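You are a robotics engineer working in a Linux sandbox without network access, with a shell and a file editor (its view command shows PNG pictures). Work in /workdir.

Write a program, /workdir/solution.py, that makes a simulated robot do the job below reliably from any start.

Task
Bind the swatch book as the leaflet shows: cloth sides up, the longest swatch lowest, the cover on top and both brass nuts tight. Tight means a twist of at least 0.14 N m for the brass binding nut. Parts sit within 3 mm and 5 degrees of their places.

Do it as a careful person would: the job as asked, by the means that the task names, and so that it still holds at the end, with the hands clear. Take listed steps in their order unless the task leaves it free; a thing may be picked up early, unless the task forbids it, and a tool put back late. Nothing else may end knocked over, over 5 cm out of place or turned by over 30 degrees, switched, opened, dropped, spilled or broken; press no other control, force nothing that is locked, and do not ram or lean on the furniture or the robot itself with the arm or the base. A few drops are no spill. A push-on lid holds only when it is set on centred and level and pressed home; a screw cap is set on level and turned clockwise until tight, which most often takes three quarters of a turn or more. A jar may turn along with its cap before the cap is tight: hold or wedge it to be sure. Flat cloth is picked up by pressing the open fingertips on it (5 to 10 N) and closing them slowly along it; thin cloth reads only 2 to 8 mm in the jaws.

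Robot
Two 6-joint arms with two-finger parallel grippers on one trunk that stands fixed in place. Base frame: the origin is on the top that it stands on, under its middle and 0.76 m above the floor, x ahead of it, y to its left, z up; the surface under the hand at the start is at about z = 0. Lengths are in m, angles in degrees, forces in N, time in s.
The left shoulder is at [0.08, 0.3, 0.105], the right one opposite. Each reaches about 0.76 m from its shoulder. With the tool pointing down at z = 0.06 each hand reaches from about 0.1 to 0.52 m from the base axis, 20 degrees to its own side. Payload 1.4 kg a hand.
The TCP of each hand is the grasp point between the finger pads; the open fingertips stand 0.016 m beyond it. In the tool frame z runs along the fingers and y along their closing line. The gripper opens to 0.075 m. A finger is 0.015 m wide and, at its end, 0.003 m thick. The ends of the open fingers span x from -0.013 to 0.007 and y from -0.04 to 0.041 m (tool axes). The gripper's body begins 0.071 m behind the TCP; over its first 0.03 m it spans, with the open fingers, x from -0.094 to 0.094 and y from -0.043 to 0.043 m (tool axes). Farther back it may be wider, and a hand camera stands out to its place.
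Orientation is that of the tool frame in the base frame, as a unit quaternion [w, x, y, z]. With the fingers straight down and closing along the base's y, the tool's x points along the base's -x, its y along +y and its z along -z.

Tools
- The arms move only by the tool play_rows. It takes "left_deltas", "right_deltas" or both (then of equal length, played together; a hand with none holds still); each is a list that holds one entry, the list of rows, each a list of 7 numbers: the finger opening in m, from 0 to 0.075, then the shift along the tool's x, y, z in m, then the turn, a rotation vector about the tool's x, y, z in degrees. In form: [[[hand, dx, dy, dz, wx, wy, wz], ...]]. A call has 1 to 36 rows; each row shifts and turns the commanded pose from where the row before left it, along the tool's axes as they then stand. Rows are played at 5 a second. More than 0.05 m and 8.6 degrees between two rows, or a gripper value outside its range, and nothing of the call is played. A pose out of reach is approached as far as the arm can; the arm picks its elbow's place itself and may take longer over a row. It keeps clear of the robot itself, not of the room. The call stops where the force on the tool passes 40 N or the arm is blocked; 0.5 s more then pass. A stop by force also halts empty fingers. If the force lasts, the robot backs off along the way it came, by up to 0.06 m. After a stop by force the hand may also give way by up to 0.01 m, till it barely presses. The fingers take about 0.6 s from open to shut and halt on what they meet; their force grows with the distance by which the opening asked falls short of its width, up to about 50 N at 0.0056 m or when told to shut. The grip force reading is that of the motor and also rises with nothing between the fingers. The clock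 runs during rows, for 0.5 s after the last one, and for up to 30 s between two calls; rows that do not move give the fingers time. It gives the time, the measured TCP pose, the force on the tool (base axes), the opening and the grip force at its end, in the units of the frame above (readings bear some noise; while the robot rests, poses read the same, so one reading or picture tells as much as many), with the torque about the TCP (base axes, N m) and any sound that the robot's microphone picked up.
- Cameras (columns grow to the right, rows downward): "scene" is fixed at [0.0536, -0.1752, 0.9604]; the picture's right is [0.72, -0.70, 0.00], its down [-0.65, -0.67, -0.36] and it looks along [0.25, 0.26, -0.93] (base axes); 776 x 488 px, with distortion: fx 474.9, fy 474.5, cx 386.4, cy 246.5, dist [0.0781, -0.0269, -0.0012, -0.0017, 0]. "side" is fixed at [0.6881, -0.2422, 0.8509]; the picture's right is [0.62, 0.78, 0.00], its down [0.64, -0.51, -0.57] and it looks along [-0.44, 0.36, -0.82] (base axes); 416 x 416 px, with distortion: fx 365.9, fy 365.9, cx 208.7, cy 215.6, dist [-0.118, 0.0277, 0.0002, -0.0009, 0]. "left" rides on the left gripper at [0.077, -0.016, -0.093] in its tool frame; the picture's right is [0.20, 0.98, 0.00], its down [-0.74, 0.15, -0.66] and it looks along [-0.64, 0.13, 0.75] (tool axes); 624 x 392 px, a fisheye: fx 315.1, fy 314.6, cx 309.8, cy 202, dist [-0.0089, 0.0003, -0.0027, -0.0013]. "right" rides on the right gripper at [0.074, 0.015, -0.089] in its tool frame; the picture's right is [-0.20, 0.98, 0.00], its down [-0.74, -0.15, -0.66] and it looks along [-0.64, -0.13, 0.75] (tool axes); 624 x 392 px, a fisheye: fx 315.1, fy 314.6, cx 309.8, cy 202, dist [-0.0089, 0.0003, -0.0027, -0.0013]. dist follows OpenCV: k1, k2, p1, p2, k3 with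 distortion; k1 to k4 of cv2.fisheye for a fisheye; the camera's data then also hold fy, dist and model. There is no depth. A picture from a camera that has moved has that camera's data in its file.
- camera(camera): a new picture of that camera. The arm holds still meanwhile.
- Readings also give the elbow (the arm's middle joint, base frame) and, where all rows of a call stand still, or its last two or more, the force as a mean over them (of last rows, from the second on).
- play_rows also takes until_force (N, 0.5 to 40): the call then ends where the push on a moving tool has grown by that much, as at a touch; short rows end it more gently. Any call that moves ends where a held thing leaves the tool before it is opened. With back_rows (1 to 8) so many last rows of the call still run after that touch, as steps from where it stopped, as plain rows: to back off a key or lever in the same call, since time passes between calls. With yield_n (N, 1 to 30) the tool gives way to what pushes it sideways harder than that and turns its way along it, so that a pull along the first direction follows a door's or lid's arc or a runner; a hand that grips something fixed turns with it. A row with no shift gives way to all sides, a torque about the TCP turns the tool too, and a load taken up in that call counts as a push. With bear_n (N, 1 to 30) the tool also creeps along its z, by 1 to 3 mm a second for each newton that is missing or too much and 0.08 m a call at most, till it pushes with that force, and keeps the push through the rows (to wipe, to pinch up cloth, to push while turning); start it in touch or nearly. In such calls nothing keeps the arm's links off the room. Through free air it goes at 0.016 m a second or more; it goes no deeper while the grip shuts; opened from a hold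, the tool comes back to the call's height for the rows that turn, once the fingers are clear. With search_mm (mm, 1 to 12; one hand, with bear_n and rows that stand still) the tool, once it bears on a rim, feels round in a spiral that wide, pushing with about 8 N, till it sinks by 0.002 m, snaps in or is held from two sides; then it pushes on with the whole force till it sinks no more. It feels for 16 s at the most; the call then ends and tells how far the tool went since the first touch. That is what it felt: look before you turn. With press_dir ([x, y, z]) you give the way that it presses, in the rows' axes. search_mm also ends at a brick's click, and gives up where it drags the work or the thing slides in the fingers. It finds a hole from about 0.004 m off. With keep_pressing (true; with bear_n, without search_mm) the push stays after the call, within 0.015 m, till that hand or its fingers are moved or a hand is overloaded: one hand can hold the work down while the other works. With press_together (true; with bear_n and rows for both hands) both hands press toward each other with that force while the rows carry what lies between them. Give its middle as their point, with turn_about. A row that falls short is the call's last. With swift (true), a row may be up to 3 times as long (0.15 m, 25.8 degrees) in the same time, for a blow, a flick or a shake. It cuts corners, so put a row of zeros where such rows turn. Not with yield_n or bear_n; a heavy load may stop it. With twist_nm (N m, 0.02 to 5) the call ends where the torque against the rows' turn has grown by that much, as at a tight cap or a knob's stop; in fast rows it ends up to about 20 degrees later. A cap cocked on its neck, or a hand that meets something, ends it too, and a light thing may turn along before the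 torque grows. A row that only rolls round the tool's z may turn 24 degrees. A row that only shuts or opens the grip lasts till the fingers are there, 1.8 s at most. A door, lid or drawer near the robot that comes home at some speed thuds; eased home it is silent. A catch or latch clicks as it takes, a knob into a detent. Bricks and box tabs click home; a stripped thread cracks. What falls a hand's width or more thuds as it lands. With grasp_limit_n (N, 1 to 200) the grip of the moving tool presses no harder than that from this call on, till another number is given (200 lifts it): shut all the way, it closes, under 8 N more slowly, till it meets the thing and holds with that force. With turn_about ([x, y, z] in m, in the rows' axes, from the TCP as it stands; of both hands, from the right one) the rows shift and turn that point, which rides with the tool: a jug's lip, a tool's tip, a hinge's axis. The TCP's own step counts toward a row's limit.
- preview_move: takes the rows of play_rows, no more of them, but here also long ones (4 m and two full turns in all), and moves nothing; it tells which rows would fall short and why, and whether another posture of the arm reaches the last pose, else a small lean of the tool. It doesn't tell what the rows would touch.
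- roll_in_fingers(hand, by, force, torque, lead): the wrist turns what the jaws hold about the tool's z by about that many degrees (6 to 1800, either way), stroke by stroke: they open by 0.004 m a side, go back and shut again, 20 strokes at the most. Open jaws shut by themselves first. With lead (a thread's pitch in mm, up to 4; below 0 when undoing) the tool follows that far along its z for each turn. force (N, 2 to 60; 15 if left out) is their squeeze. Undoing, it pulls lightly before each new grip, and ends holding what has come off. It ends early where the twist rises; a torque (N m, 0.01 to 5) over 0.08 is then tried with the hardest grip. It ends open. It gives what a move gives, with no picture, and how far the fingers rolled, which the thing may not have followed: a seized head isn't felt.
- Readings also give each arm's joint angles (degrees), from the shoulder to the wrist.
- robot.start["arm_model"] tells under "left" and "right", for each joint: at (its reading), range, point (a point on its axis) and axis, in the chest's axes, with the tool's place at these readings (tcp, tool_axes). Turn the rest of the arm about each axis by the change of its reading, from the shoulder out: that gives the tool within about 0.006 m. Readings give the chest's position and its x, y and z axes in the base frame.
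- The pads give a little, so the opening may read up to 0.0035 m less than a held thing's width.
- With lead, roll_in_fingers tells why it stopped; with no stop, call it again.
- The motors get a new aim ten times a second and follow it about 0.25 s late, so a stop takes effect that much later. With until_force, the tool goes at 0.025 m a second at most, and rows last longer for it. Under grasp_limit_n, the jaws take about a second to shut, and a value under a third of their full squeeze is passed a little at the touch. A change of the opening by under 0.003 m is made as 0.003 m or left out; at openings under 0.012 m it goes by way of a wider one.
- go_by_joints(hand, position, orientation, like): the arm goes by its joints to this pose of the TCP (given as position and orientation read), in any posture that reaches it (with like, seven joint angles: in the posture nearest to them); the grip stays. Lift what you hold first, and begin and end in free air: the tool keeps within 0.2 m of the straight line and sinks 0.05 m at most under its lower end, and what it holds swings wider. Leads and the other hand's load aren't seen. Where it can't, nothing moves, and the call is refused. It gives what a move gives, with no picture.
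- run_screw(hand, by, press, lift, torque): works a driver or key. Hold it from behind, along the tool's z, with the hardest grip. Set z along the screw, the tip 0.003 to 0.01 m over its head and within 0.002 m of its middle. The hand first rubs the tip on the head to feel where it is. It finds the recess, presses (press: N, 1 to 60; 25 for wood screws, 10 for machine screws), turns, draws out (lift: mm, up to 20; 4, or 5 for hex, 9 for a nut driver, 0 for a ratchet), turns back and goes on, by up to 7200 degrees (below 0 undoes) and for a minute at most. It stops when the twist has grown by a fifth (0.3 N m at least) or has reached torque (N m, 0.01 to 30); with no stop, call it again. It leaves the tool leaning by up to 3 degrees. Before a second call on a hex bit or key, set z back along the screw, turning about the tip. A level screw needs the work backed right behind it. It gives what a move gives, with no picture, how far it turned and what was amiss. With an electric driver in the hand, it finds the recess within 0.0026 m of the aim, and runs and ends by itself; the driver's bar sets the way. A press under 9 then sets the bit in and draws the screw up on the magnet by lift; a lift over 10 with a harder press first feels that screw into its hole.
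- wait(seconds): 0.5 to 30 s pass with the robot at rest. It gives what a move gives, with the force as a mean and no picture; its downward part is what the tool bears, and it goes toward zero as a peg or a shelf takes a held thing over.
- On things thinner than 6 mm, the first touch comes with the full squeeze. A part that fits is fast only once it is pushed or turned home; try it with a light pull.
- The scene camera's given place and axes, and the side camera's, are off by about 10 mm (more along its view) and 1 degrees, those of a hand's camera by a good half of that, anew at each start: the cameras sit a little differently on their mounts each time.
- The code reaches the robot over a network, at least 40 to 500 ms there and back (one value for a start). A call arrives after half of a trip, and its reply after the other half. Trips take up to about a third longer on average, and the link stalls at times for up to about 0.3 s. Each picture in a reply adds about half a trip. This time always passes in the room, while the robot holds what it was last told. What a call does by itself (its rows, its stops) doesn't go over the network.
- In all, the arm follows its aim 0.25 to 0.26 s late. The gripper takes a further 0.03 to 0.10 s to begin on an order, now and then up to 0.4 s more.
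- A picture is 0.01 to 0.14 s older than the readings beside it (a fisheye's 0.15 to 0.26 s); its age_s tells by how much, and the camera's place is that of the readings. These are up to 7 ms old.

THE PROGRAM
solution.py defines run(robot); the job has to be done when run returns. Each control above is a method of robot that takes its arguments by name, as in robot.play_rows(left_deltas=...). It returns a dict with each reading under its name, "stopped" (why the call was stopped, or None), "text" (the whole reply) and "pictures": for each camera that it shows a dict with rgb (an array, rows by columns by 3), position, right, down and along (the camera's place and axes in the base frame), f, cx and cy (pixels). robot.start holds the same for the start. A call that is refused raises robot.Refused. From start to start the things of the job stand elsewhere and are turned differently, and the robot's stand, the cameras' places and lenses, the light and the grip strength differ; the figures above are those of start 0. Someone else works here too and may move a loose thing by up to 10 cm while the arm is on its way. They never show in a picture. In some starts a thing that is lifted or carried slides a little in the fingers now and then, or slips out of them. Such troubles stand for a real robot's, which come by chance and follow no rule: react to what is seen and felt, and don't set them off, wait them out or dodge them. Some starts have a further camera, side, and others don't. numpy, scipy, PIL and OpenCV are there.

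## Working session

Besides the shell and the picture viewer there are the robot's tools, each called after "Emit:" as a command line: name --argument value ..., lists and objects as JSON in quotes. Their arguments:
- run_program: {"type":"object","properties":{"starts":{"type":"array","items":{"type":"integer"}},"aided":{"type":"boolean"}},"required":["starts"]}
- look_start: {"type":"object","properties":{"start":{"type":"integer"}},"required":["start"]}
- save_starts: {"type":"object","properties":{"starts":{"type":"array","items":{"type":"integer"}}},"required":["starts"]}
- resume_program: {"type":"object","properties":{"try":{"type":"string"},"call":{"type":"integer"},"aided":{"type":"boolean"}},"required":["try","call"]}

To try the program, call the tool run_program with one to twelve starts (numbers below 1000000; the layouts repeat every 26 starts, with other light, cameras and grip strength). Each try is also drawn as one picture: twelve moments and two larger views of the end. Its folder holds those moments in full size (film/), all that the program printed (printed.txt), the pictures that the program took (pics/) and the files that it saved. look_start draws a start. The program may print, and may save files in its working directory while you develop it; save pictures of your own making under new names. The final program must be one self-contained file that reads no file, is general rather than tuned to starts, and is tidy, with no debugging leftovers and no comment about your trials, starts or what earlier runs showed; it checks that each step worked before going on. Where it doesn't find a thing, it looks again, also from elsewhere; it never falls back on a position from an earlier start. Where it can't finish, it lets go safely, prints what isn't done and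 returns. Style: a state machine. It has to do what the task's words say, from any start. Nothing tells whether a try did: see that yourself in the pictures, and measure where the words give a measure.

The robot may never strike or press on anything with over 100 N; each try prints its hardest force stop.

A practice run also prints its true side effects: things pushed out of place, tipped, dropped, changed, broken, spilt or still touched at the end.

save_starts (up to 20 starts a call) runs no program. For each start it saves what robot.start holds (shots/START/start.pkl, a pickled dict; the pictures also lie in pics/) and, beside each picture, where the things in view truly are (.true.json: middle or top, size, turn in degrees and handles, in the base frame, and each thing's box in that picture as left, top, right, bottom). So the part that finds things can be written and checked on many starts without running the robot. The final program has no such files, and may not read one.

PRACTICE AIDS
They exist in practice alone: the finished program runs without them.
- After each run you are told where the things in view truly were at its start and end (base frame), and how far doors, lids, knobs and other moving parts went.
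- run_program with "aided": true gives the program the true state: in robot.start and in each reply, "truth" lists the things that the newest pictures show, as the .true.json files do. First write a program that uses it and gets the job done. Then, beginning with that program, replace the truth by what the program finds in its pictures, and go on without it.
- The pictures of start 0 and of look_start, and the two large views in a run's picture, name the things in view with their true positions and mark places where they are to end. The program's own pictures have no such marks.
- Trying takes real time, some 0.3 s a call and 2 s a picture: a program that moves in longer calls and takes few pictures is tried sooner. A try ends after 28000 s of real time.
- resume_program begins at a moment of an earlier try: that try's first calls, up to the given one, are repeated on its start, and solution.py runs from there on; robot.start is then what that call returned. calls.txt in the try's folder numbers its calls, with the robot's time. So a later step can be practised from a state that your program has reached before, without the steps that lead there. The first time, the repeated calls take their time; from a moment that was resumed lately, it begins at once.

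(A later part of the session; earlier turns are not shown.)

```bash
cd /workdir && cat src/d_arm.py src/e_parts.py | head -c 29500
```

```text
# --------------------------------------------------------------------------------------------
# An arm: kinematics, calibration from what its camera sees, and motion
# --------------------------------------------------------------------------------------------

class Setback(Exception):
    """A step did not work as meant."""


def lifted(tool):
    """The pose at travelling height, or above."""
    return shift(z=max(0.0, TRAVEL - tool[2, 3])) @ tool


class Arm:
    JOINTS = [0, 1, 3, 4, 5, 6]
    # Calibration: joint offsets, joint sag per lever, camera mount, the jig's x, y and yaw.
    PRIOR = np.r_[np.zeros(6), 0, -0.03, -0.02, -0.15, -0.25, 0, np.zeros(9)]
    PRIOR_SPREAD = np.r_[0.009, 0.015, 0.015, 0.04, 0.04, 0.04, 1e-6, 0.04, 0.04, 0.1, 0.15, 1e-6,
                         [0.008] * 3, [0.006] * 3, 0.02, 0.02, 0.03]
    FRICTION = 0.2 * DEG
    AHEAD, FOLDED = np.radians((0, 25, 75, 80, 90, 0)), np.radians((0, -20, 95, 85, 90, 0))
    PLAY = spread(0.12 * DEG, 0.12 * DEG, 0.6 * MM, 0.4 * MM)

    def __init__(self, robot, side):
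        self.robot, self.side = robot, side
        start = robot.start
        model = start["arm_model"][side]
        chest = pose(np.array(start["chest axes"]).T, start["chest position"])
        self.home = np.radians(model["at"])[self.JOINTS]
        self.limits = np.radians(model["range"])[self.JOINTS]
        self.points = carry(chest, np.array(model["point"])[self.JOINTS])
        axes = np.array(model["axis"])[self.JOINTS] @ chest[:3, :3].T
        self.axes = axes / np.linalg.norm(axes, axis=1, keepdims=True)
        self.home_tool = chest @ pose(Rotation.from_matrix(np.array(model["tool_axes"]).T).as_matrix(), model["tcp"])
        self.parked = self.FOLDED + (60 * DEG * np.sign(self.points[0, 1] * self.axes[0, 2]), 0, 0, 0, 0, 0)
        self.take(start)
        self.command = self.read_tool
        self.trim = np.zeros(6)
        self.jaws = self.sent_jaws = WIDE_OPEN
        self.stopped, self.caution, self.load = False, 0.0, None
        self.nominal_mount = inverse(self.read_tool) @ camera_pose(start["pictures"][side])
        self.sightings, self.mount_fits, self.first_jig = [], [], None
        self.adopt(self.PRIOR)

    # Kinematics

    def chain(self, joints):
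        """The tool's pose, and each joint's twist in the base frame."""
        frame, twists = np.eye(4), np.empty((6, 6))
        for index, (point, axis, angle) in enumerate(zip(self.points, self.axes, joints - self.home)):
            (x, y, z), (a, b, c) = frame[:3, :3] @ point + frame[:3, 3], frame[:3, :3] @ axis
            twists[:, index] = a, b, c, y * c - z * b, z * a - x * c, x * b - y * a
            rotation = cv2.Rodrigues(axis * angle)[0]
            frame = frame @ pose(rotation, point - rotation @ point)
        return frame @ self.home_tool, twists

    def levers(self, joints):
        tool, twists = self.chain(joints)
        x, y, _ = carry(tool, (-0.04, 0, -0.12))
        return twists[5] + twists[0] * y - twists[1] * x

    def true_chain(self, joints, levers=None):
        levers = self.levers(joints) if levers is None else levers
        tool, twists = self.chain(joints + self.calibration[:6] + self.calibration[6:12] * levers)
        twists[3:] += self.datum_lever @ twists[:3]
        return self.datum @ tool, twists

    def solve(self, goal, joints, chain=None):
        """Joints near the given ones that put the tool at the goal, and how far they miss it."""
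        joints, scale = joints.copy(), np.repeat([0.2, 1.0], 3)
        for _ in range(25):
            tool, twists = (chain or self.true_chain)(joints)
            error = untwist(inverse(tool) @ goal) * scale
            if np.linalg.norm(error) < 2e-5:
                break
            jacobian = (adjoint(inverse(tool)) @ twists) * scale[:, None]
            step = np.linalg.solve(jacobian.T @ jacobian + 2e-5 * np.eye(6), jacobian.T @ error)
            joints += step * min(1.0, 0.4 / (np.abs(step).max() + 1e-9))
        return joints, np.linalg.norm(error)

    def solve_bent(self, goal, joints, least):
        """Joints for the goal, drawn toward the arm's base until the elbow is bent at least by this angle."""
        for inward in np.arange(0, 0.1, 2 * MM):
            found = self.solve(shift(*-inward * unit(self.outward(goal))) @ goal, joints)[0]
            if found[2] >= least:
                break
        return found

    def outward(self, frame):
        """The level way from the arm's base to a frame."""
        return (frame[:3, 3] - self.points[0]) * (1, 1, 0)

    def overreach(self, tool):
        """How far hand and wrist stand out past the leaflet, which leans back, or what stands upright to its right."""
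        x, y, z = np.vstack([carry(tool, HAND), carry(tool, WRIST) + WRIST_BULGE * unit(self.outward(tool))]).T
        lean = 0 if self.first_jig is None else np.interp(self.jig[1, 3] - y, LEAFLET_END, (LEAFLET_LEAN, 0))
        return max(0.0, *(x + self.caution - LEAFLET_FOOT - lean * z))

    def intrusion(self, tool):
        """How far the load in the shut fingers reaches into the room round the arm's own shoulder."""
        if self.jaws or self.load is None:
            return 0.0
        return max(0.0, SHOULDER_ROOM - np.hypot(*(carry(tool, self.load) - self.points[0])[:, :2].T).min())

    def rough_posture(self, goal):
        bearing = np.arctan2(*self.outward(goal @ shift(-0.044, 0, -0.185))[1::-1])
        roll = wrapped(yaw_of(goal) - bearing - np.pi)
        return np.r_[bearing * np.sign(self.axes[0, 2]), np.radians([25, 80, 70, 90]), roll * np.sign(self.axes[5, 2])]

    def posture(self, goal):
        """The elbow-up joints for a tool pose, and the angle by which they keep off their limits."""
        joints, miss = self.solve(goal, self.rough_posture(goal))
        room = np.minimum(joints - self.limits[:, 0], self.limits[:, 1] - joints) - (0, 0, 26 * DEG, 0, 0, 0)
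        return joints, room.min() if miss < 0.5 * MM else -np.inf

    def reaches(self, *goals, margin=2 * DEG):
        return (all(abs(self.rough_posture(goal)[5]) < self.limits[5, 1] + 15 * DEG for goal in goals)
                and all(self.posture(goal)[1] > margin for goal in goals))

    # Calibration

    @property
    def mount(self):
        return self.nominal_mount @ twist(self.calibration[12:18])

    @property
    def jig(self):
        x, y, yaw = self.calibration[18:]
        return self.first_jig @ flat(x, y, 0, yaw)

    @property
    def jig_sights(self):
        return sum(sighting[-1] is None for sighting in self.sightings)

    @property
    def tool(self):
        return self.true_chain(self.joints)[0]

    def eye_at(self, joints):
        return self.true_chain(joints)[0] @ self.mount

    def learn_mount(self, picture):
        """Find the camera's place on the hand from the fingers in its picture."""
        outline, guess = partial(finger_outline, self.opening), inverse(self.nominal_mount)
        lever = adjoint(self.nominal_mount)
        doubt = lever @ np.diag(self.PRIOR_SPREAD[12:18] ** 2) @ lever.T
        starts = [picture.best_shift(outline, shift(z=depth) @ guess, guess[:2, :3], 11 * MM, MM, picture.lens)
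                  for depth in np.arange(-15, 16, 6) * MM]
        fit = max((picture.fit(outline, guess, doubt, 6, picture.lens, start) for start in starts), key=Fit.count)
        if min(fit.share("one"), fit.share("other")) < 0.6:
            return False
        self.mount_fits.append((untwist(guess @ inverse(fit.in_camera)), lever.T @ fit.information @ lever))
        self.calibrate()
        return True

    def learn(self, picture, fit, height=None):
        """Calibrate with a sight of the jig, or of a thing that lies level at a known height."""
        noise = np.linalg.inv(fit.information + np.linalg.inv(spread(0.5, 0.5, 0.1, 0.1))) + self.PLAY
        if height is not None:
            noise += spread(0.15 * DEG, 1.0, 1.0, 0.3 * MM)
        joints = picture.joints
        self.sightings.append((joints, self.levers(joints), fit.in_camera, np.linalg.inv(noise), height))
        self.calibrate()
        picture.eye = self.eye_at(joints)

    def adopt(self, calibration):
        """Take on a calibration. Its datum: with the arm straight ahead, the TCP is where it is read."""
        self.calibration, levers = calibration, self.levers(self.AHEAD)
        tool, twists = self.chain(self.AHEAD + calibration[:6] + calibration[6:12] * levers)
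        self.datum = shift(*(self.chain(self.AHEAD)[0] - tool)[:3, 3])
        self.datum_lever = adjoint(self.datum)[3:, :3]
        moves = -(adjoint(shift(*-tool[:3, 3])) @ twists)[3:]
        self.datum_moves = np.hstack([moves, moves * levers])

    def calibrate(self):
        for _ in range(3):
            normal = np.diag(self.PRIOR_SPREAD ** -2)
            gradient = normal @ (self.calibration - self.PRIOR)
            for value, information in self.mount_fits:
                normal[12:18, 12:18] += information
                gradient[12:18] += information @ (self.calibration[12:18] - value)
            for joints, levers, in_camera, information, height in self.sightings:
                tool, twists = self.true_chain(joints, levers)
                seen = tool @ self.mount @ in_camera
                error = untwist(inverse(self.jig if height is None else levelled(seen, height)) @ seen)
                moves = np.hstack([twists, twists * levers])
                moves[3:] += self.datum_moves
                jig_moves = -np.eye(6)[:, [3, 4, 2]] * (height is None)
                jacobian = np.hstack([adjoint(inverse(seen)) @ moves, adjoint(inverse(in_camera)), jig_moves])
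                weight = information / max(1.0, np.sqrt(error @ information @ error / 12))
                normal += jacobian.T @ weight @ jacobian
                gradient += jacobian.T @ weight @ error
            self.adopt(self.calibration - np.linalg.solve(normal, gradient))

    # Readings

    def take(self, reply):
        side = self.side
        w, x, y, z = reply[f"{side}_orientation"]
        self.read_tool = pose(Rotation.from_quat([x, y, z, w]).as_matrix(), reply[f"{side}_position"])
        rough = np.radians(reply[f"{side}_joint angles"])[self.JOINTS]
        self.joints = self.solve(self.read_tool, rough, self.chain)[0]
        self.opening = reply[f"{side}_opening"]
        self.force = np.array(reply.get(f"{side}_mean force", reply[f"{side}_wrist_force"]))
        self.reply = reply

    def picture_from(self, data):
        """A picture of the hand's camera, with the hand itself masked out."""
        picture = Picture(data, self.eye_at(self.joints))
        picture.joints = self.joints
        camera = inverse(self.mount)
        bodies = [box_edges((-0.09, 0.012), (-0.07, 0.07), (-0.1, -0.066))]
        corner = FINGER_EDGES + (0, self.opening / 2, 0)
        base = np.vstack([(6 * MM, self.opening / 2, -0.056), corner[5] + [(0, 2 * MM, -9 * MM), (-0.05, 0, -0.02)]])
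        for part in (corner[[0, 1, 2, 3, 4]], np.vstack([corner[[1, 2, 4, 5]], base])):
            bodies += [part, part * (1, -1, 1)]
        picture.clear = picture.without(*(carry(camera, body) for body in bodies))
        return picture

    def look(self):
        return self.picture_from(self.robot.camera(camera=self.side)["pictures"][self.side])

    # Motion

    def row(self, start, end):
        step = untwist(inverse(start) @ end)
        return [float(value) for value in (self.jaws, *step[3:], *np.degrees(step[:3]))]

    def play(self, poses, hold, **options):
        """Set the jaws, then lead the command through these poses (as read); tell whether it got to the last."""
        frames = [self.command] * (1 if self.jaws == self.sent_jaws else 2)
        most = 20 * DEG if options.get("swift") else 8.4 * DEG
        for goal in poses:
            last, step = frames[-1], untwist(inverse(frames[-1]) @ goal)
            count = max(1, int(np.ceil(max(np.linalg.norm(step[:3]) / most, np.linalg.norm(step[3:]) / 0.045))))
            frames += [blend(last, goal, (index + 1) / count) for index in range(count)]
        frames += frames[-1:] * hold
        return all(self.play_rows(frames[first:first + 37], **options) for first in range(0, len(frames) - 1, 36))

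    def play_rows(self, frames, **options):
        rows = [self.row(start, end) for start, end in zip(frames, frames[1:])]
        self.take(self.robot.play_rows(**{f"{self.side}_deltas": [rows]}, **options))
        self.command, self.sent_jaws = frames[-1], self.jaws
        self.stopped = bool(self.reply["stopped"] or "out of reach" in self.reply["text"])
        self.caution += 8 * MM * ("leant on" in self.reply["text"])
        lag = untwist(inverse(self.command) @ self.read_tool)
        lags = np.linalg.norm(lag[3:]) > 0.025 or np.linalg.norm(lag[:3]) > 6 * DEG
        at_ease = self.tool[2, 3] > TRAVEL - 8 * MM and self.joints[2] > 60 * DEG
        if self.stopped or (lags and at_ease):
            self.resync()
        return not (self.stopped or lags)

    def resync(self):
        """Infer the command from where the arm rests."""
        self.command = self.chain(self.joints + self.trim)[0]

    def follow(self, path, hold=1, **options):
        """Move along a path of joints, leading each by what its friction would make it trail."""
        poses = []
        for last, goal in zip([self.joints] + path, path):
            lead = self.trim + self.FRICTION * np.clip((goal - last) / (0.1 * DEG), -1, 1)
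            for joints in self.paced(last, goal):
                poses.append(self.chain(np.clip(joints + lead, *(self.limits + (DEG, -DEG)).T))[0])
        return self.play(poses, hold, **options)

    def paced(self, last, goal):
        """A step of the joints in as many pieces as it needs, for a nearly straight arm sways if it bends fast."""
        pace = np.interp(min(last[2], goal[2]) / DEG, (25, 60, 70), (0.8, 7, 10)) * DEG
        return np.linspace(last, goal, int(abs(goal[2] - last[2]) / pace) + 2)[1:]

    def retrim(self, joints):
        self.trim = np.clip(self.trim + 0.4 * (joints - self.joints), -1.5 * DEG, 1.5 * DEG)

    def straight(self, *goals, step=0.02, angle=8.01 * DEG):
        """The path of joints for straight lines through true tool poses."""
        path, last = [self.joints], self.tool
        for goal in goals:
            way = untwist(inverse(last) @ goal)
            count = max(1, int(np.ceil(max(np.linalg.norm(way[:3]) / angle, np.linalg.norm(way[3:]) / step))))
            for index in range(count):
                path.append(self.solve_bent(blend(last, goal, (index + 1) / count), path[-1], 35 * DEG))
            last = goal
        return path[1:]

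    def curve(self, first, final):
        """The path of joints round the arm's base, arching over the book and clear of shoulder and leaflet."""
        ends = start, goal = self.true_chain(first)[0], self.true_chain(final)[0]
        steps = max(np.abs(final - first).max() / (6.5 * DEG), np.linalg.norm((goal - start)[:3, 3]) / 0.028) + 1

        def excess(measure):
            return max(0.0, measure(frame) - np.interp(share, (0, 1), [measure(end) for end in ends]))

        path = []
        for share in np.linspace(0, 1, int(steps) + 2)[1:]:
            share -= 0.3 * np.sin(2 * np.pi * share) / (2 * np.pi)
            joints = first + share * (final - first)
            frame = self.true_chain(joints)[0]
            arch = min(TRAVEL + 0.01, *(end[2, 3] + 0.6 * apart(end, frame) for end in ends))
            frame[2, 3] = max(frame[2, 3], arch, start[2, 3] + share * (goal[2, 3] - start[2, 3]))
            while (push := excess(self.intrusion)) > MM:
                frame = shift(*push * unit(self.outward(frame))) @ frame
            frame[0, 3] = min(frame[0, 3], max(start[0, 3], goal[0, 3], LEAFLET_FOOT - 0.08))
            frame[0, 3] -= excess(self.overreach)
            path.append(self.solve_bent(frame, joints, min(joints[2] - DEG, 40 * DEG)))
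        return path

    def route(self, *postures):
        """The path of joints through free air to these postures; a low hand rises first, a parked one turns in."""
        path = [self.joints]
        if self.tool[2, 3] < TRAVEL - 0.015:
            path += self.straight(lifted(self.tool))
        for posture in (self.FOLDED,) * self.is_parked + postures:
            path += self.curve(path[-1], posture)
        return path[1:]

    def sketch(self, *postures, short_rows=0):
        """The route to these postures as rows for a preview: up to nine long ones, then the short last ones."""
        path = self.route(*postures)
        split = max(0, len(path) - short_rows)
        path = path[:split][::-(split // 9 + 1)][::-1] + path[split:]
        poses = [self.chain(joints + self.trim)[0] for joints in path]
        return [self.row(start, end) for start, end in zip([self.command] + poses, poses)]

    def travel(self, path, hold):
        if not self.follow(path, hold):
            raise Setback(f"the {self.side} arm was stopped: {self.reply['stopped'] or 'it fell short'}")

    def glide(self, *goals, step=0.02, hold=1):
        self.travel(self.straight(*goals, step=step), hold)

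    def swing(self, *postures):
        self.travel(self.route(*postures), 2)
        self.retrim(postures[-1])

    def swing_to(self, goal):
        self.swing(self.posture(goal)[0])

    def look_from(self, posture):
        """A picture from this posture, or from as near to it as the arm gets."""
        with suppress(Setback):
            self.swing(posture)
        return self.look()

    def rise(self, step=8 * MM):
        """Lift the hand to its travelling height; aslant, toward open ground, if the robot itself is in the way."""
        try:
            self.glide(lifted(self.tool), step=step)
        except Setback:
            if "would meet" not in self.reply["text"]:
                raise
            self.glide(shift(*0.03 * unit((0.25, 0, 0) - self.outward(self.tool))) @ lifted(self.tool), step=step)

    @property
    def is_parked(self):
        return bool(np.abs(self.joints - self.parked).max() < 5 * DEG)

    def park(self):
        if not self.is_parked:
            self.swing(self.FOLDED, self.parked)

    def miss(self, goal):
        return np.linalg.norm(untwist(inverse(self.tool) @ goal) * (0.03, 0.03, 0.03, 1, 1, 0.5))

    def settle(self, goal, tolerance=0.6 * MM, tries=4):
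        """Nudge the tool, in free air, until it rests on the goal."""
        for _ in range(tries):
            if self.miss(goal) < tolerance:
                break
            self.glide(goal)
            self.retrim(self.solve(goal, self.joints)[0])

    def set_jaws(self, opening, **options):
        self.jaws, self.sent_jaws = opening, None
        self.play([], 0, **options)

    def let_go(self, opening):
        strained = self.stopped
        self.set_jaws(opening)
        if strained:
            self.resync()
# --------------------------------------------------------------------------------------------
# The parts, and how the hand takes them. A grip is the tool's pose in the part's frame.
# --------------------------------------------------------------------------------------------

def pinch(x, depth, yaw, pitch):
    """The grip that has the fingertips this deep below the part's top face."""
    return flat(x, 0, -depth, yaw) @ DOWNWARD @ turn(y=pitch) @ shift(z=-FINGERTIP)


def fingertip_height(tool):
    return carry(tool, FINGER_EDGES[:2])[:, 2].min()


class Room:
    """A map of how far each place on the bench is from the nearest of some points."""
    CELL = 3 * MM

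    def __init__(self, points):
        self.map = np.ones([int((high - low) / self.CELL) for low, high in BENCH], np.uint8)
        self.map[self.cells(points)] = 0
        self.map = cv2.distanceTransform(self.map, cv2.DIST_L2, 5) * self.CELL

    def cells(self, points):
        return tuple(np.clip((points[..., axis] - low) / self.CELL, 0, self.map.shape[axis] - 1).astype(int)
                     for axis, (low, _) in enumerate(BENCH))

    def around(self, points):
        return self.map[self.cells(points)].min(-1)


class Plate:
    """A swatch or the cover; `layer` counts up from the book's back."""
    width, height, gap, squeeze, size_doubt = WIDTH, THICKNESS, WIDE_OPEN, 25, 0.002
    levels, level_doubt = (THICKNESS, REST_TOP + THICKNESS), 4.5 * MM
    posts, bores, sink = (0, 1), HOLES, 3.2 * MM
    find = staticmethod(find_plates)

    def __init__(self, layer):
        self.length, is_cover = LENGTHS[layer], layer == len(LENGTHS) - 1
        self.name = "the cover" if is_cover else f"the swatch of {self.length / MM:.0f} mm"
        self.middle = SPINE + self.length / 2
        self.seat = shift(z=stack_top(layer + 1))
        self.outline = cover_outline if is_cover else partial(plate_outline, self.length)
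        self.body = box_edges((SPINE, SPINE + self.length), (-WIDTH / 2, WIDTH / 2), (-THICKNESS, 0))
        self.footprint = patch((SPINE, SPINE + self.length), WIDTH / 2 + 12 * MM)

    def grips(self, frame, room):
        """Across the plate, from either end, with their costs: the best reach between the rest's rails."""
        deep = min(THICKNESS + 3 * MM, (frame @ shift(self.middle))[2, 3] + 0.5 * MM)
        for offset, pitch, yaw in product((0, -0.03, 0.03, -0.05, 0.05), (0, -8, 8, -15, 15, -21, 21), (0, np.pi)):
            if abs(offset) < self.length / 2 - 0.012:
                depth = THICKNESS if abs(offset) == 0.03 else deep
                for roll in (0, -6, 6) if depth > THICKNESS + 2 * MM else (0,):
                    grip = turn(x=roll * DEG) @ pinch(self.middle + offset, depth, yaw, pitch * DEG)
                    yield frame, grip, abs(pitch) + 18 * bool(offset) - 20 * abs(offset) + 100 * bool(roll)

    def shows(self, fit):
        is_distinct = max(fit.share("near", "far"), fit.share("hole 0", "hole 1")) > 0.7
        return fit.count(*EDGES) > 35 and max(fit.share(*EDGES), fit.share()) > (0.7 if is_distinct else 0.77)


class Nut:
    """A binding nut, for the post with this index."""
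    length, width, height, gap, squeeze, size_doubt = 0.0, 2 * NUT_RADIUS, NUT_HEIGHT, 40 * MM, 200, 0.025
    turning_gap, light_squeeze, ample_twist, least_twist = 35 * MM, 15, 0.22, 0.16
    levels, level_doubt = (stack_top(len(LENGTHS)) + NUT_HEIGHT, NUT_HEIGHT), 9 * MM
    middle, depth, bores, sink = 0.0, 10.5 * MM, (0.0,), 2.4 * MM
    find, outline = staticmethod(find_nuts), staticmethod(nut_outline)
    body = np.vstack([arc((0, 0, z), NUT_RADIUS, 16)[:, :3] for z in (-NUT_HEIGHT, 0)])
    footprint, turning_grip = patch((-NUT_RADIUS, NUT_RADIUS), NUT_RADIUS), pinch(0, depth, 0, 0)

    def __init__(self, post):
        self.name = ("the first nut", "the second nut")[post]
        self.posts = (post,)
        self.seat = shift(HOLES[post], 0, stack_top(len(LENGTHS)) + NUT_HEIGHT)

    def grips(self, frame, room):
        """From all sides, with their costs: the best keep the fingers off other things."""
        fingers = np.array(list(product((-8 * MM, 4 * MM, 16 * MM), (-25 * MM, 25 * MM), [0])))
        for yaw in np.arange(0, 360, 15) * DEG:
            turned = flat(*frame[:3, 3], yaw)
            cramped = max(0.0, 15 * MM - room.around(carry(turned, fingers)))
            for pitch in (0, -10, 10, -20, 20, -30, 30):
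                yield turned, pinch(0, self.depth, 0, pitch * DEG), abs(pitch) + 4 * cramped / MM + 3 * abs(np.cos(yaw))

    def stroke(self, arm, frame):
        """The yaws through which this arm can turn the nut with upright fingers."""
        yaws = sweep(arm, frame, inverse(self.turning_grip))
        if len(yaws) < 4:
            raise Setback("the arm cannot turn it")
        return yaws

    def shows(self, fit):
        return fit.share("rim") > 0.5 and fit.share("rim", "bore") > 0.55 and fit.count() > 35


def view_of(arm, part, frame, grip):
    """The tool's pose, drawn back from a grip and kept off the arm's base, at which its camera sees the whole part."""
    back = round(grip[0, 0]) * max(0.0, part.length / 2 - 0.04)
    off_middle = (grip @ shift(z=FINGERTIP))[0, 3] - part.middle
    view = frame @ shift(back - off_middle) @ grip @ shift(z=-0.07)
    outward = arm.outward(view)
    return shift(*outward * max(0.0, 0.14 / np.linalg.norm(outward) - 1)) @ view


def stretch(arm, tool):
    """How far a pose lies beyond the arm's easy reach."""
    return max(0.0, np.linalg.norm(arm.outward(tool)) - 0.45)


def centred(held):
    """The hold as it is once the fingers have squared the part up and pushed it to their middle."""
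    across = held[:3, 1] * np.sign(held[1, 1])
    squared = PADS @ turn(*np.cross(across, (0, 1, 0))) @ inverse(PADS) @ held
    return shift(y=-squared[1, 3]) @ squared


def upright(held, most):
    """The hold as it would be if the part had swung no farther than this between the pads."""
    swing = np.arctan2(-held[0, 2], -held[2, 2])
    return PADS @ turn(y=np.clip(swing, -most, most) - swing) @ inverse(PADS) @ held


def sweep(arm, axis, held):
    """The yaws, clockwise, through which this arm can turn a nut on an axis without letting go."""
    middle = np.arctan2(*arm.outward(axis)[1::-1])
    yaws = middle + np.arange(104, -105, -8) * DEG
    good = np.r_[0, [arm.reaches(flat(*axis[:3, 3], yaw) @ inverse(held)) for yaw in yaws], 0]
    first, last = max(np.flatnonzero(np.diff(good)).reshape(-1, 2), key=np.ptp, default=(0, 0))
    return yaws[first:last]


@dataclass
class Plan:
    """How to take a part: directly to its posts, or else to a stopover on the bench, for another grip."""
    arm: Arm
    frame: np.ndarray
    grip: np.ndarray
    direct: bool = True

    @property
    def tool(self):
        return self.frame @ self.grip

    def is_like(self, other):
        return (self.arm is other.arm and apart(self.frame, other.frame) < 0.045
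                and angle_between(self.tool, other.tool) < 35 * DEG)
```

```bash
cd /workdir && sed -n 1,350p src/f_binder.py
```

```text
# --------------------------------------------------------------------------------------------
# The job, as a state machine: each state does one step, checks it and returns the next state
# --------------------------------------------------------------------------------------------

VIEWPOINTS = {"left": np.radians([(68, 8, 67, 85, 90, -25), (55, -10, 85, 85, 90, -40), (20, -20, 95, 85, 90, -70),
                                  (-12, -20, 95, 85, 90, -100), (-40, -15, 90, 85, 90, -110),
                                  (-5, -20, 95, 85, 90, -10), (15, -20, 95, 85, 90, 90)]),
              "right": np.radians([(-55, -10, 85, 85, 90, 40), (-25, -20, 95, 85, 90, -90),
                                   (-10, -20, 95, 85, 90, 80)])}
VIEWPOINT_CHANGE = np.radians((-8, 5, -5, 0, 0, 7))
NUDGES = np.array([(0, 0), (0, 0), (-2.5, 0), (2.5, 0), (0, -2.5), (0, 2.5), (0, -5), (0, 5)]) * MM
WIGGLE = np.vstack([arc((0, 0, -5.5 * MM), 2.5 * MM, 10)[:, :3], (0, 0, -6.5 * MM)])
MOST_SETBACKS, MOST_STEPS = 8, 150


class Binder:
    def __init__(self, robot):
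        self.robot = robot
        self.troubles = Setback, robot.Refused, np.linalg.LinAlgError
        self.arms = {side: Arm(robot, side) for side in ("left", "right")}
        self.arm = self.arms["left"]
        self.todo = [Plate(layer) for layer in range(len(LENGTHS))] + [Nut(post) for post in (0, 1)]
        self.done = []
        self.spots, self.rests, self.failed = [], [], []
        self.posts_sight = self.plan = self.held = self.first_held = self.nut = None
        self.surveys = self.steps = self.setbacks = self.slides = self.presses = self.turns = self.twists = 0
        self.at_book = False

    def run(self):
        state = self.prepare
        while self.todo and self.setbacks <= MOST_SETBACKS and self.steps <= MOST_STEPS:
            self.steps += 1
            try:
                state = state()
            except self.troubles as trouble:
                print(f"Setback with {self.part.name}: {trouble}")
                self.setbacks += 1
                self.failed += [self.plan] if self.plan else []
                state = self.recover
        self.finish()

    @property
    def part(self):
        return self.todo[0]

    @property
    def layers(self):
        return min(len(self.done), len(LENGTHS))

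    def book(self, arm=None):
        """Where the book is, as this arm knows it: it has some play in the jig, so its posts tell best."""
        jig = (arm or self.arm).jig
        if self.posts_sight is None:
            return jig
        seer, joints, tips = self.posts_sight
        return jig @ levelled(inverse(seer.jig) @ seer.eye_at(joints) @ tips, 0)

    # Looking

    def other(self, arm):
        return next(other for other in self.arms.values() if other is not arm)

    def use(self, arm):
        """Make this the working arm, with the other one out of the way."""
        self.other(arm).park()
        self.arm = arm

    def pictures_all_round(self):
        change = VIEWPOINT_CHANGE * (0, 1, -1)[self.surveys % 3]
        self.surveys += 1
        for side, postures in VIEWPOINTS.items():
            self.use(self.arms[side])
            yield from map(self.arm.look_from, postures + change)
        self.arm.park()
        for camera in {"scene", "side"} & set(self.robot.start["pictures"]):
            yield Picture(self.robot.camera(camera=camera)["pictures"][camera])

    def is_bound(self, spot, eye):
        """Whether a sight is that of the book itself."""
        if spot.length == 0:
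            places = [self.book() @ part.seat for part in self.done[len(LENGTHS):]]
        elif spot.distance < NEAR and spot.mismatch(self.part) < 4 * MM:
            return apart(spot.frame, self.book()) < 5 * MM
        elif abs(np.sin(yaw_of(spot.frame) - yaw_of(self.book()))) < 0.2:
            places = [self.book() @ shift(x, 0, stack_top(self.layers)) for x in np.arange(-0.03, 0.13, 0.01)]
        else:
            places = []
        ray = unit((spot.frame - eye)[:3, 3])
        return any(np.linalg.norm(np.cross(ray, (place - eye)[:3, 3])) < 8 * MM + 0.025 * spot.distance
                   and (spot.distance > NEAR or spot.frame[2, 3] < place[2, 3] + 20 * MM) for place in places)

    def notice(self, picture, finders, height=0.012):
        """Note the loose parts in a picture, after a setback also on the book; nearer sights overrule farther ones."""
        seen, heights = [], [height] + [stack_top(self.layers) + self.part.height] * (self.setbacks > 0)
        for spot in chain(*(find(picture, height) for find, height in product(finders, heights))):
            if spot.frame[0, 3] > LEAFLET_FOOT + 0.035 or self.is_bound(spot, picture.eye):
                continue
            same = [old for old in self.spots if (old.length == 0) == (spot.length == 0)
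                    and apart(old.frame, spot.frame) < 0.015 + 0.04 * max(old.distance, spot.distance)]
            if not any(old in seen or (np.isnan(old.length), old.distance) < (np.isnan(spot.length), spot.distance)
                       for old in same):
                self.spots = [old for old in self.spots if old not in same] + [spot]
                seen.append(spot)
        return seen

    def forget(self, frame):
        self.spots = [spot for spot in self.spots
                      if apart(spot.frame, frame) > 0.03 or (spot.length == 0) != (self.part.length == 0)]

    def see_book(self, picture, parts, lenient=False):
        """Calibrate on the jig, then measure the posts of the book that bears these parts; tell whether they show."""
        arm, camera, layers = self.arm, inverse(picture.eye), min(len(parts), len(LENGTHS))
        hiding = [] if self.held is None else [carry(inverse(arm.mount) @ self.held, self.part.body)]
        bound = [carry(camera @ self.book() @ part.seat, part.body) for part in parts]
        doubt = spread(DEG, DEG, 4 * MM, 3 * MM)
        fit = picture.fit(jig_outline, camera @ arm.jig, doubt, 6, picture.without(*hiding, *bound))
        if fit.share() > 0.65 and fit.count() > 30:
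            arm.learn(picture, fit)
        outline = partial(posts_outline, layers, range(len(parts) - layers, len(HOLES)))
        guess, mask = inverse(picture.eye) @ self.book(), picture.without(*hiding, *bound[layers:])
        starts = guess, picture.best_shift(outline, guess, LEVEL, 4 * MM, 0.5 * MM, mask)
        fit = picture.best_fit(outline, guess, spread(0.1 * DEG, DEG, 2 * MM, 0.2 * MM), 3, starts, mask)
        posts = [f"post {post}" for post in self.part.posts]
        least_share, counted = (0.5, max) if lenient else (0.65, min)
        shows = fit.share(*posts) > least_share and counted(map(fit.count, posts)) > 14
        if shows:
            self.posts_sight = arm, picture.joints, fit.in_camera @ shift(z=POST_TOP)
        return shows

    def measure_held(self, picture):
        """Measure how the part lies in the fingers, for it may have slid or swung; tell whether it shows."""
        arm, part = self.arm, self.part
        mask = picture.clear if isinstance(part, Plate) else picture.lens
        guess, pads = inverse(arm.mount) @ self.held, inverse(self.held) @ PADS
        lever = adjoint(pads)
        doubt = lever @ np.diag(np.square([1.5 * DEG, 20 * DEG, 1.5 * DEG, 15 * MM, 1.5 * MM, 15 * MM])) @ lever.T
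        swung = [guess @ pads @ turn(y=swing * DEG) @ inverse(pads) for swing in (0, -7, 7, -15, 15, -25, 25)]
        starts = [picture.best_shift(part.outline, start, pads[:3, [0, 2]].T, 12 * MM, MM, mask) for start in swung]
        fit = max((picture.fit(part.outline, guess, doubt, 4, mask, start) for start in [guess] + starts),
                  key=lambda fit: fit.score * (1 - 0.45 * angle_between(fit.in_camera, guess)))
        if part.shows(fit):
            expected = inverse(arm.mount) @ self.first_held
            slide = np.linalg.norm((fit.in_camera - expected)[:3, 3])
            mostly_down = spread(1, 1, 0.5 * MM + 0.1 * slide, 0.5 * MM + slide)
            self.held = arm.mount @ fit.drawn_to(expected, mostly_down, part.size_doubt)
        return part.shows(fit)

    def see_held(self):
        picture = self.arm.look()
        if not (self.is_holding() and self.measure_held(picture)):
            raise Setback("it is not in the fingers as it should be")
        return picture

    def see_nut(self, height_doubt):
        """Measure the nut on its post; tell whether it is there."""
        picture, part = self.arm.look(), self.part
        to_go = max(0.0, THREAD_TURNS - self.turns) * THREAD_PITCH
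        expected = inverse(picture.eye) @ self.book() @ part.seat @ shift(z=to_go)
        starts = [expected @ shift(z=height) for height in np.arange(-4, 9, 2) * MM]
        starts += [picture.best_shift(part.outline, start, LEVEL, 6 * MM, MM, picture.lens) for start in starts[::2]]
        doubt = spread(DEG, 0.1 * DEG, 2 * MM, 2 * MM)
        fits = [picture.fit(part.outline, start, doubt, 5, picture.lens) for start in starts]
        fit = max(fits, key=attrgetter("score"))
        nut = picture.eye @ fit.drawn_to(expected, spread(1, 1, 1.2 * MM, height_doubt), part.size_doubt)
        self.nut = levelled(nut, nut[2, 3])
        return part.shows(fit) and apart(nut, self.book() @ part.seat) < 8 * MM

    def is_holding(self):
        return self.arm.jaws == 0 and abs(self.arm.opening - self.part.width) < 5 * MM

    # Planning

    def room(self, apart_from=None):
        """The room between what is known to stand on the bench, save the part at this frame."""
        points = [carry(self.arm.jig @ shift(JIG_MIDDLE), patch((-0.125, 0.125), 0.043)), *self.rests,
                  patch((-0.06, 0.06), 0.06), patch((LEAFLET_FOOT + 0.01, LEAFLET_FOOT + 0.02), 0.6)]
        points += [arm.points[0] + patch((-0.06, 0.04), 0.1) for arm in self.arms.values()]
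        points += [spot.footprint() for spot in self.spots
                   if apart_from is None or apart(spot.frame, apart_from) > 10 * MM]
        return Room(np.vstack(points))

    def is_clear(self, arm, *goals):
        """Whether the robot itself, with the other arm parked, lets the hand go to these poses and a little beyond."""
        other, outward = self.other(arm), arm.outward(goals[-1])
        beyond = shift(*4 * MM * unit(outward) * np.sign(np.linalg.norm(outward) - 0.25))
        away = [] if other.is_parked else other.sketch(other.FOLDED, other.parked)
        there = arm.sketch(*(arm.posture(beyond @ goal)[0] for goal in goals), short_rows=18)
        rows = {f"{other.side}_deltas": [away + [[other.jaws] + [0] * 6] * len(there)],
                f"{arm.side}_deltas": [[[arm.jaws] + [0] * 6] * len(away) + there]}
        return "would meet" not in self.robot.preview_move(**rows)["text"]

    def entry(self, arm, held, margin):
        """Where the part is when it just touches the tips of its posts; None if the arm cannot work there."""
        part = self.part
        seat = self.book(arm) @ part.seat
        off_middle = abs(inverse(held)[0, 3] - part.middle)
        if not arm.jig_sights or tilt_of(held @ DOWNWARD) > 26 * DEG or off_middle > 22 * MM:
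            return None
        if isinstance(part, Nut) and len(sweep(arm, seat, inverse(part.turning_grip))) < 20:
            return None
        for yaw in sweep(arm, seat, held)[:-8] if isinstance(part, Nut) else [yaw_of(seat)]:
            entry = flat(*seat[:2, 3], POST_TOP + part.height, yaw)
            stations = levelled(entry, seat[2, 3]), shift(z=0.03) @ entry
            if arm.reaches(*(station @ inverse(held) for station in stations), margin=margin):
                return entry
        return None

    def plans(self, frame, room, kept=None):
        """All ways to take the part from this place, the best first. A cost of 1 is a degree of lean."""
        plans = []
        for (turned, grip, cost), arm in product(self.part.grips(frame, room), self.arms.values()):
            plan = Plan(arm, turned, grip)
            cost += 2.5 * arm.overreach(plan.tool) / MM + 0.25 * stretch(arm, plan.tool) / MM
            cost += 3 * (arm is not self.arm) + 30 * (kept is not None and not plan.is_like(kept))
            cost += 55 * max(0, sum(map(plan.is_like, self.failed)) - 1)
            plans += [(cost + 0.25 * stretch(arm, arm.jig @ self.part.seat @ grip) / MM, plan),
                      (cost + 50, replace(plan, direct=False))]
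        return [plan for _, plan in sorted(plans, key=itemgetter(0))]

    def works(self, plan):
        arm, tool = plan.arm, plan.tool
        stations = view_of(arm, self.part, plan.frame, plan.grip), shift(z=0.035) @ tool, tool, shift(z=0.045) @ tool
        return (arm.reaches(*stations) and not (plan.direct and self.entry(arm, inverse(plan.grip), 4 * DEG) is None)
                and self.is_clear(arm, *stations))

    def free_places(self, room):
        """Where the part could lie on the bench, first with much room, near the jig and in line with it."""
        part, jig, places = self.part, self.arm.jig, []
        middles = np.array(list(product(np.arange(0.12, 0.47, 0.015), np.arange(-0.1, 0.4, 0.02), [0])))
        for yaw in np.arange(-165, 181, 15) * DEG:
            turned = flat(0, 0, part.height, yaw_of(jig) + yaw) @ shift(-part.middle)
            rooms = np.minimum(room.around(middles[:, None] + carry(turned, part.footprint)), 35 * MM)
            costs = 0.05 * np.linalg.norm(middles - jig[:3, 3], axis=1) + 0.005 * abs(yaw) - rooms
            places += [(costs[index], shift(*middles[index]) @ turned) for index in np.flatnonzero(rooms > 10 * MM)]
        return [place for _, place in sorted(places, key=itemgetter(0))]

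    def stopovers(self, arm, held, handy):
        """The free places where this arm can set the part down; from handy ones the next grip can bind it."""
        room = self.room()
        for place in self.free_places(room):
            stations = shift(z=0.08) @ place @ inverse(held), place @ inverse(held)
            if not arm.overreach(stations[1]) and arm.reaches(*stations):
                onward = [plan for plan in self.plans(place, room) if plan.direct][:20]
                if (not handy or any(map(self.works, onward))) and self.is_clear(arm, *stations):
                    yield place

    def plan_for(self, frame, kept=None):
        """The best plan that works; at a pinch, one that only gets the part to another place."""
        detours = []
        for plan in self.plans(frame, self.room(frame), kept):
            if (plan.direct or not any(map(plan.is_like, detours))) and self.works(plan):
                if plan.direct or next(self.stopovers(plan.arm, inverse(plan.grip), True), None) is not None:
                    return plan
                detours.append(plan)
        if not detours:
            self.forget(frame)
            raise Setback("no arm can take it from where it lies")
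        return detours[0]

    # States: getting ready

    def prepare(self):
        for arm in self.arms.values():
            if not arm.learn_mount(arm.picture_from(self.robot.start["pictures"][arm.side])):
                arm.swing(arm.FOLDED)
                arm.learn_mount(arm.look())
        return self.locate_jig

    def locate_jig(self):
        left, right = self.arms.values()
        for picture in chain([Picture(self.robot.start["pictures"]["scene"])], self.pictures_all_round()):
            if fit := find_jig(picture):
                self.calibrate_on_jig(left, levelled(picture.eye @ fit.in_camera, 0))
                if left.jig_sights:
                    self.calibrate_on_jig(right, left.jig)
                    return self.survey
        raise Setback("the jig is not to be seen")

    def calibrate_on_jig(self, arm, guess):
        """Look at the jig from three sides."""
        self.use(arm)
        if not arm.jig_sights:
            arm.first_jig = guess
        for yaw in (0, 35, -35, 180, 145, 215):
            middle = arm.jig @ flat(JIG_MIDDLE, 0, 0, yaw * DEG) @ DOWNWARD
            views = [lifted(middle @ turn(y=pitch * DEG) @ shift(0.08, 0, -0.11)) for pitch in (0, -12, -24, 12)]
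            postures = [arm.posture(view) for view in views if arm.jig_sights < 3 and arm.reaches(view)]
            if postures:
                picture = arm.look_from(max(postures, key=lambda posture: min(posture[1], 8 * DEG))[0])
                if fit := find_jig(picture):
                    arm.learn(picture, fit)

    def survey(self):
        """Look all round: at first for the whole kit, later only for the part that is missing."""
        self.spots = [replace(spot, distance=FAR) for spot in self.spots if self.setbacks <= MOST_SETBACKS / 2]
        from_scratch = not self.spots
        for picture in self.pictures_all_round():
            self.notice(picture, (find_plates, find_nuts))
            found = any(spot.mismatch(self.part) < 6 * MM for spot in self.spots)
            if found and (not from_scratch or sum(np.isfinite(spot.length) for spot in self.spots) >= len(self.todo)):
                break
        if all(spot.mismatch(self.part) == np.inf for spot in self.spots):
            raise Setback("it is not to be seen")
        return self.choose

    # States: fetching a part

    def doubt(self, spot):
        """How little a sight looks like the part; from afar, the jig's corners can pass for a plate."""
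        on_jig = np.all(np.abs(inverse(self.arm.jig @ shift(JIG_MIDDLE)) @ spot.frame)[:2, 3] < (0.11, 0.045))
        return spot.mismatch(self.part) + 0.01 * spot.distance + 8 * MM * (on_jig and spot.distance > NEAR)

    def choose(self):
        spot = min(self.spots, key=self.doubt, default=None)
        if spot is None or spot.mismatch(self.part) == np.inf:
            return self.survey
        height_tells = spot.distance < NEAR or spot.frame[2, 3] > 0.045
        self.plan = self.plan_for(spot.frame if height_tells else levelled(spot.frame, self.part.levels[-1]))
        return self.approach

    def recognise(self, plan):
        """A near picture and a sight of the part in it, from the usual place or else from higher up and aside."""
        part, arm = self.part, plan.arm
        usual = view_of(arm, part, plan.frame, plan.grip)
        others = [usual @ shift(x, y, -0.03) for x, y in product((0.015, -0.015), (0.025, -0.025))]
        for view in [usual] + sorted(filter(arm.reaches, others), key=arm.overreach)[:1]:
            arm.swing_to(view)
            picture = arm.look()
            self.forget(plan.frame)
            seen = self.notice(picture, [part.find], max(0.012, plan.frame[2, 3] - 0.004))
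            if alike := [spot for spot in seen if spot.mismatch(part) < 6 * MM]:
                return picture, min(alike, key=lambda spot: apart(spot.frame, plan.frame))
        raise Setback("it is not where it was seen")

    def approach(self):
        """Look at the part from close by: it may be another one, or have been moved."""
        part, plan = self.part, self.plan
        self.use(plan.arm)
        plan.arm.jaws = part.gap
        picture, spot = self.recognise(plan)
        if apart(spot.frame, plan.frame) > 0.04:
            return self.choose
        spot.frame = self.measure(picture, spot.frame, ROUGHLY)
        if isinstance(part, Nut) and apart(spot.frame, self.book() @ part.seat) < NUT_RADIUS:
            self.forget(spot.frame)
            self.at_book = True
            raise Setback("it is on its post already")
        self.plan = self.plan_for(spot.frame, plan)
        if not self.plan.is_like(plan):
            return self.approach
```

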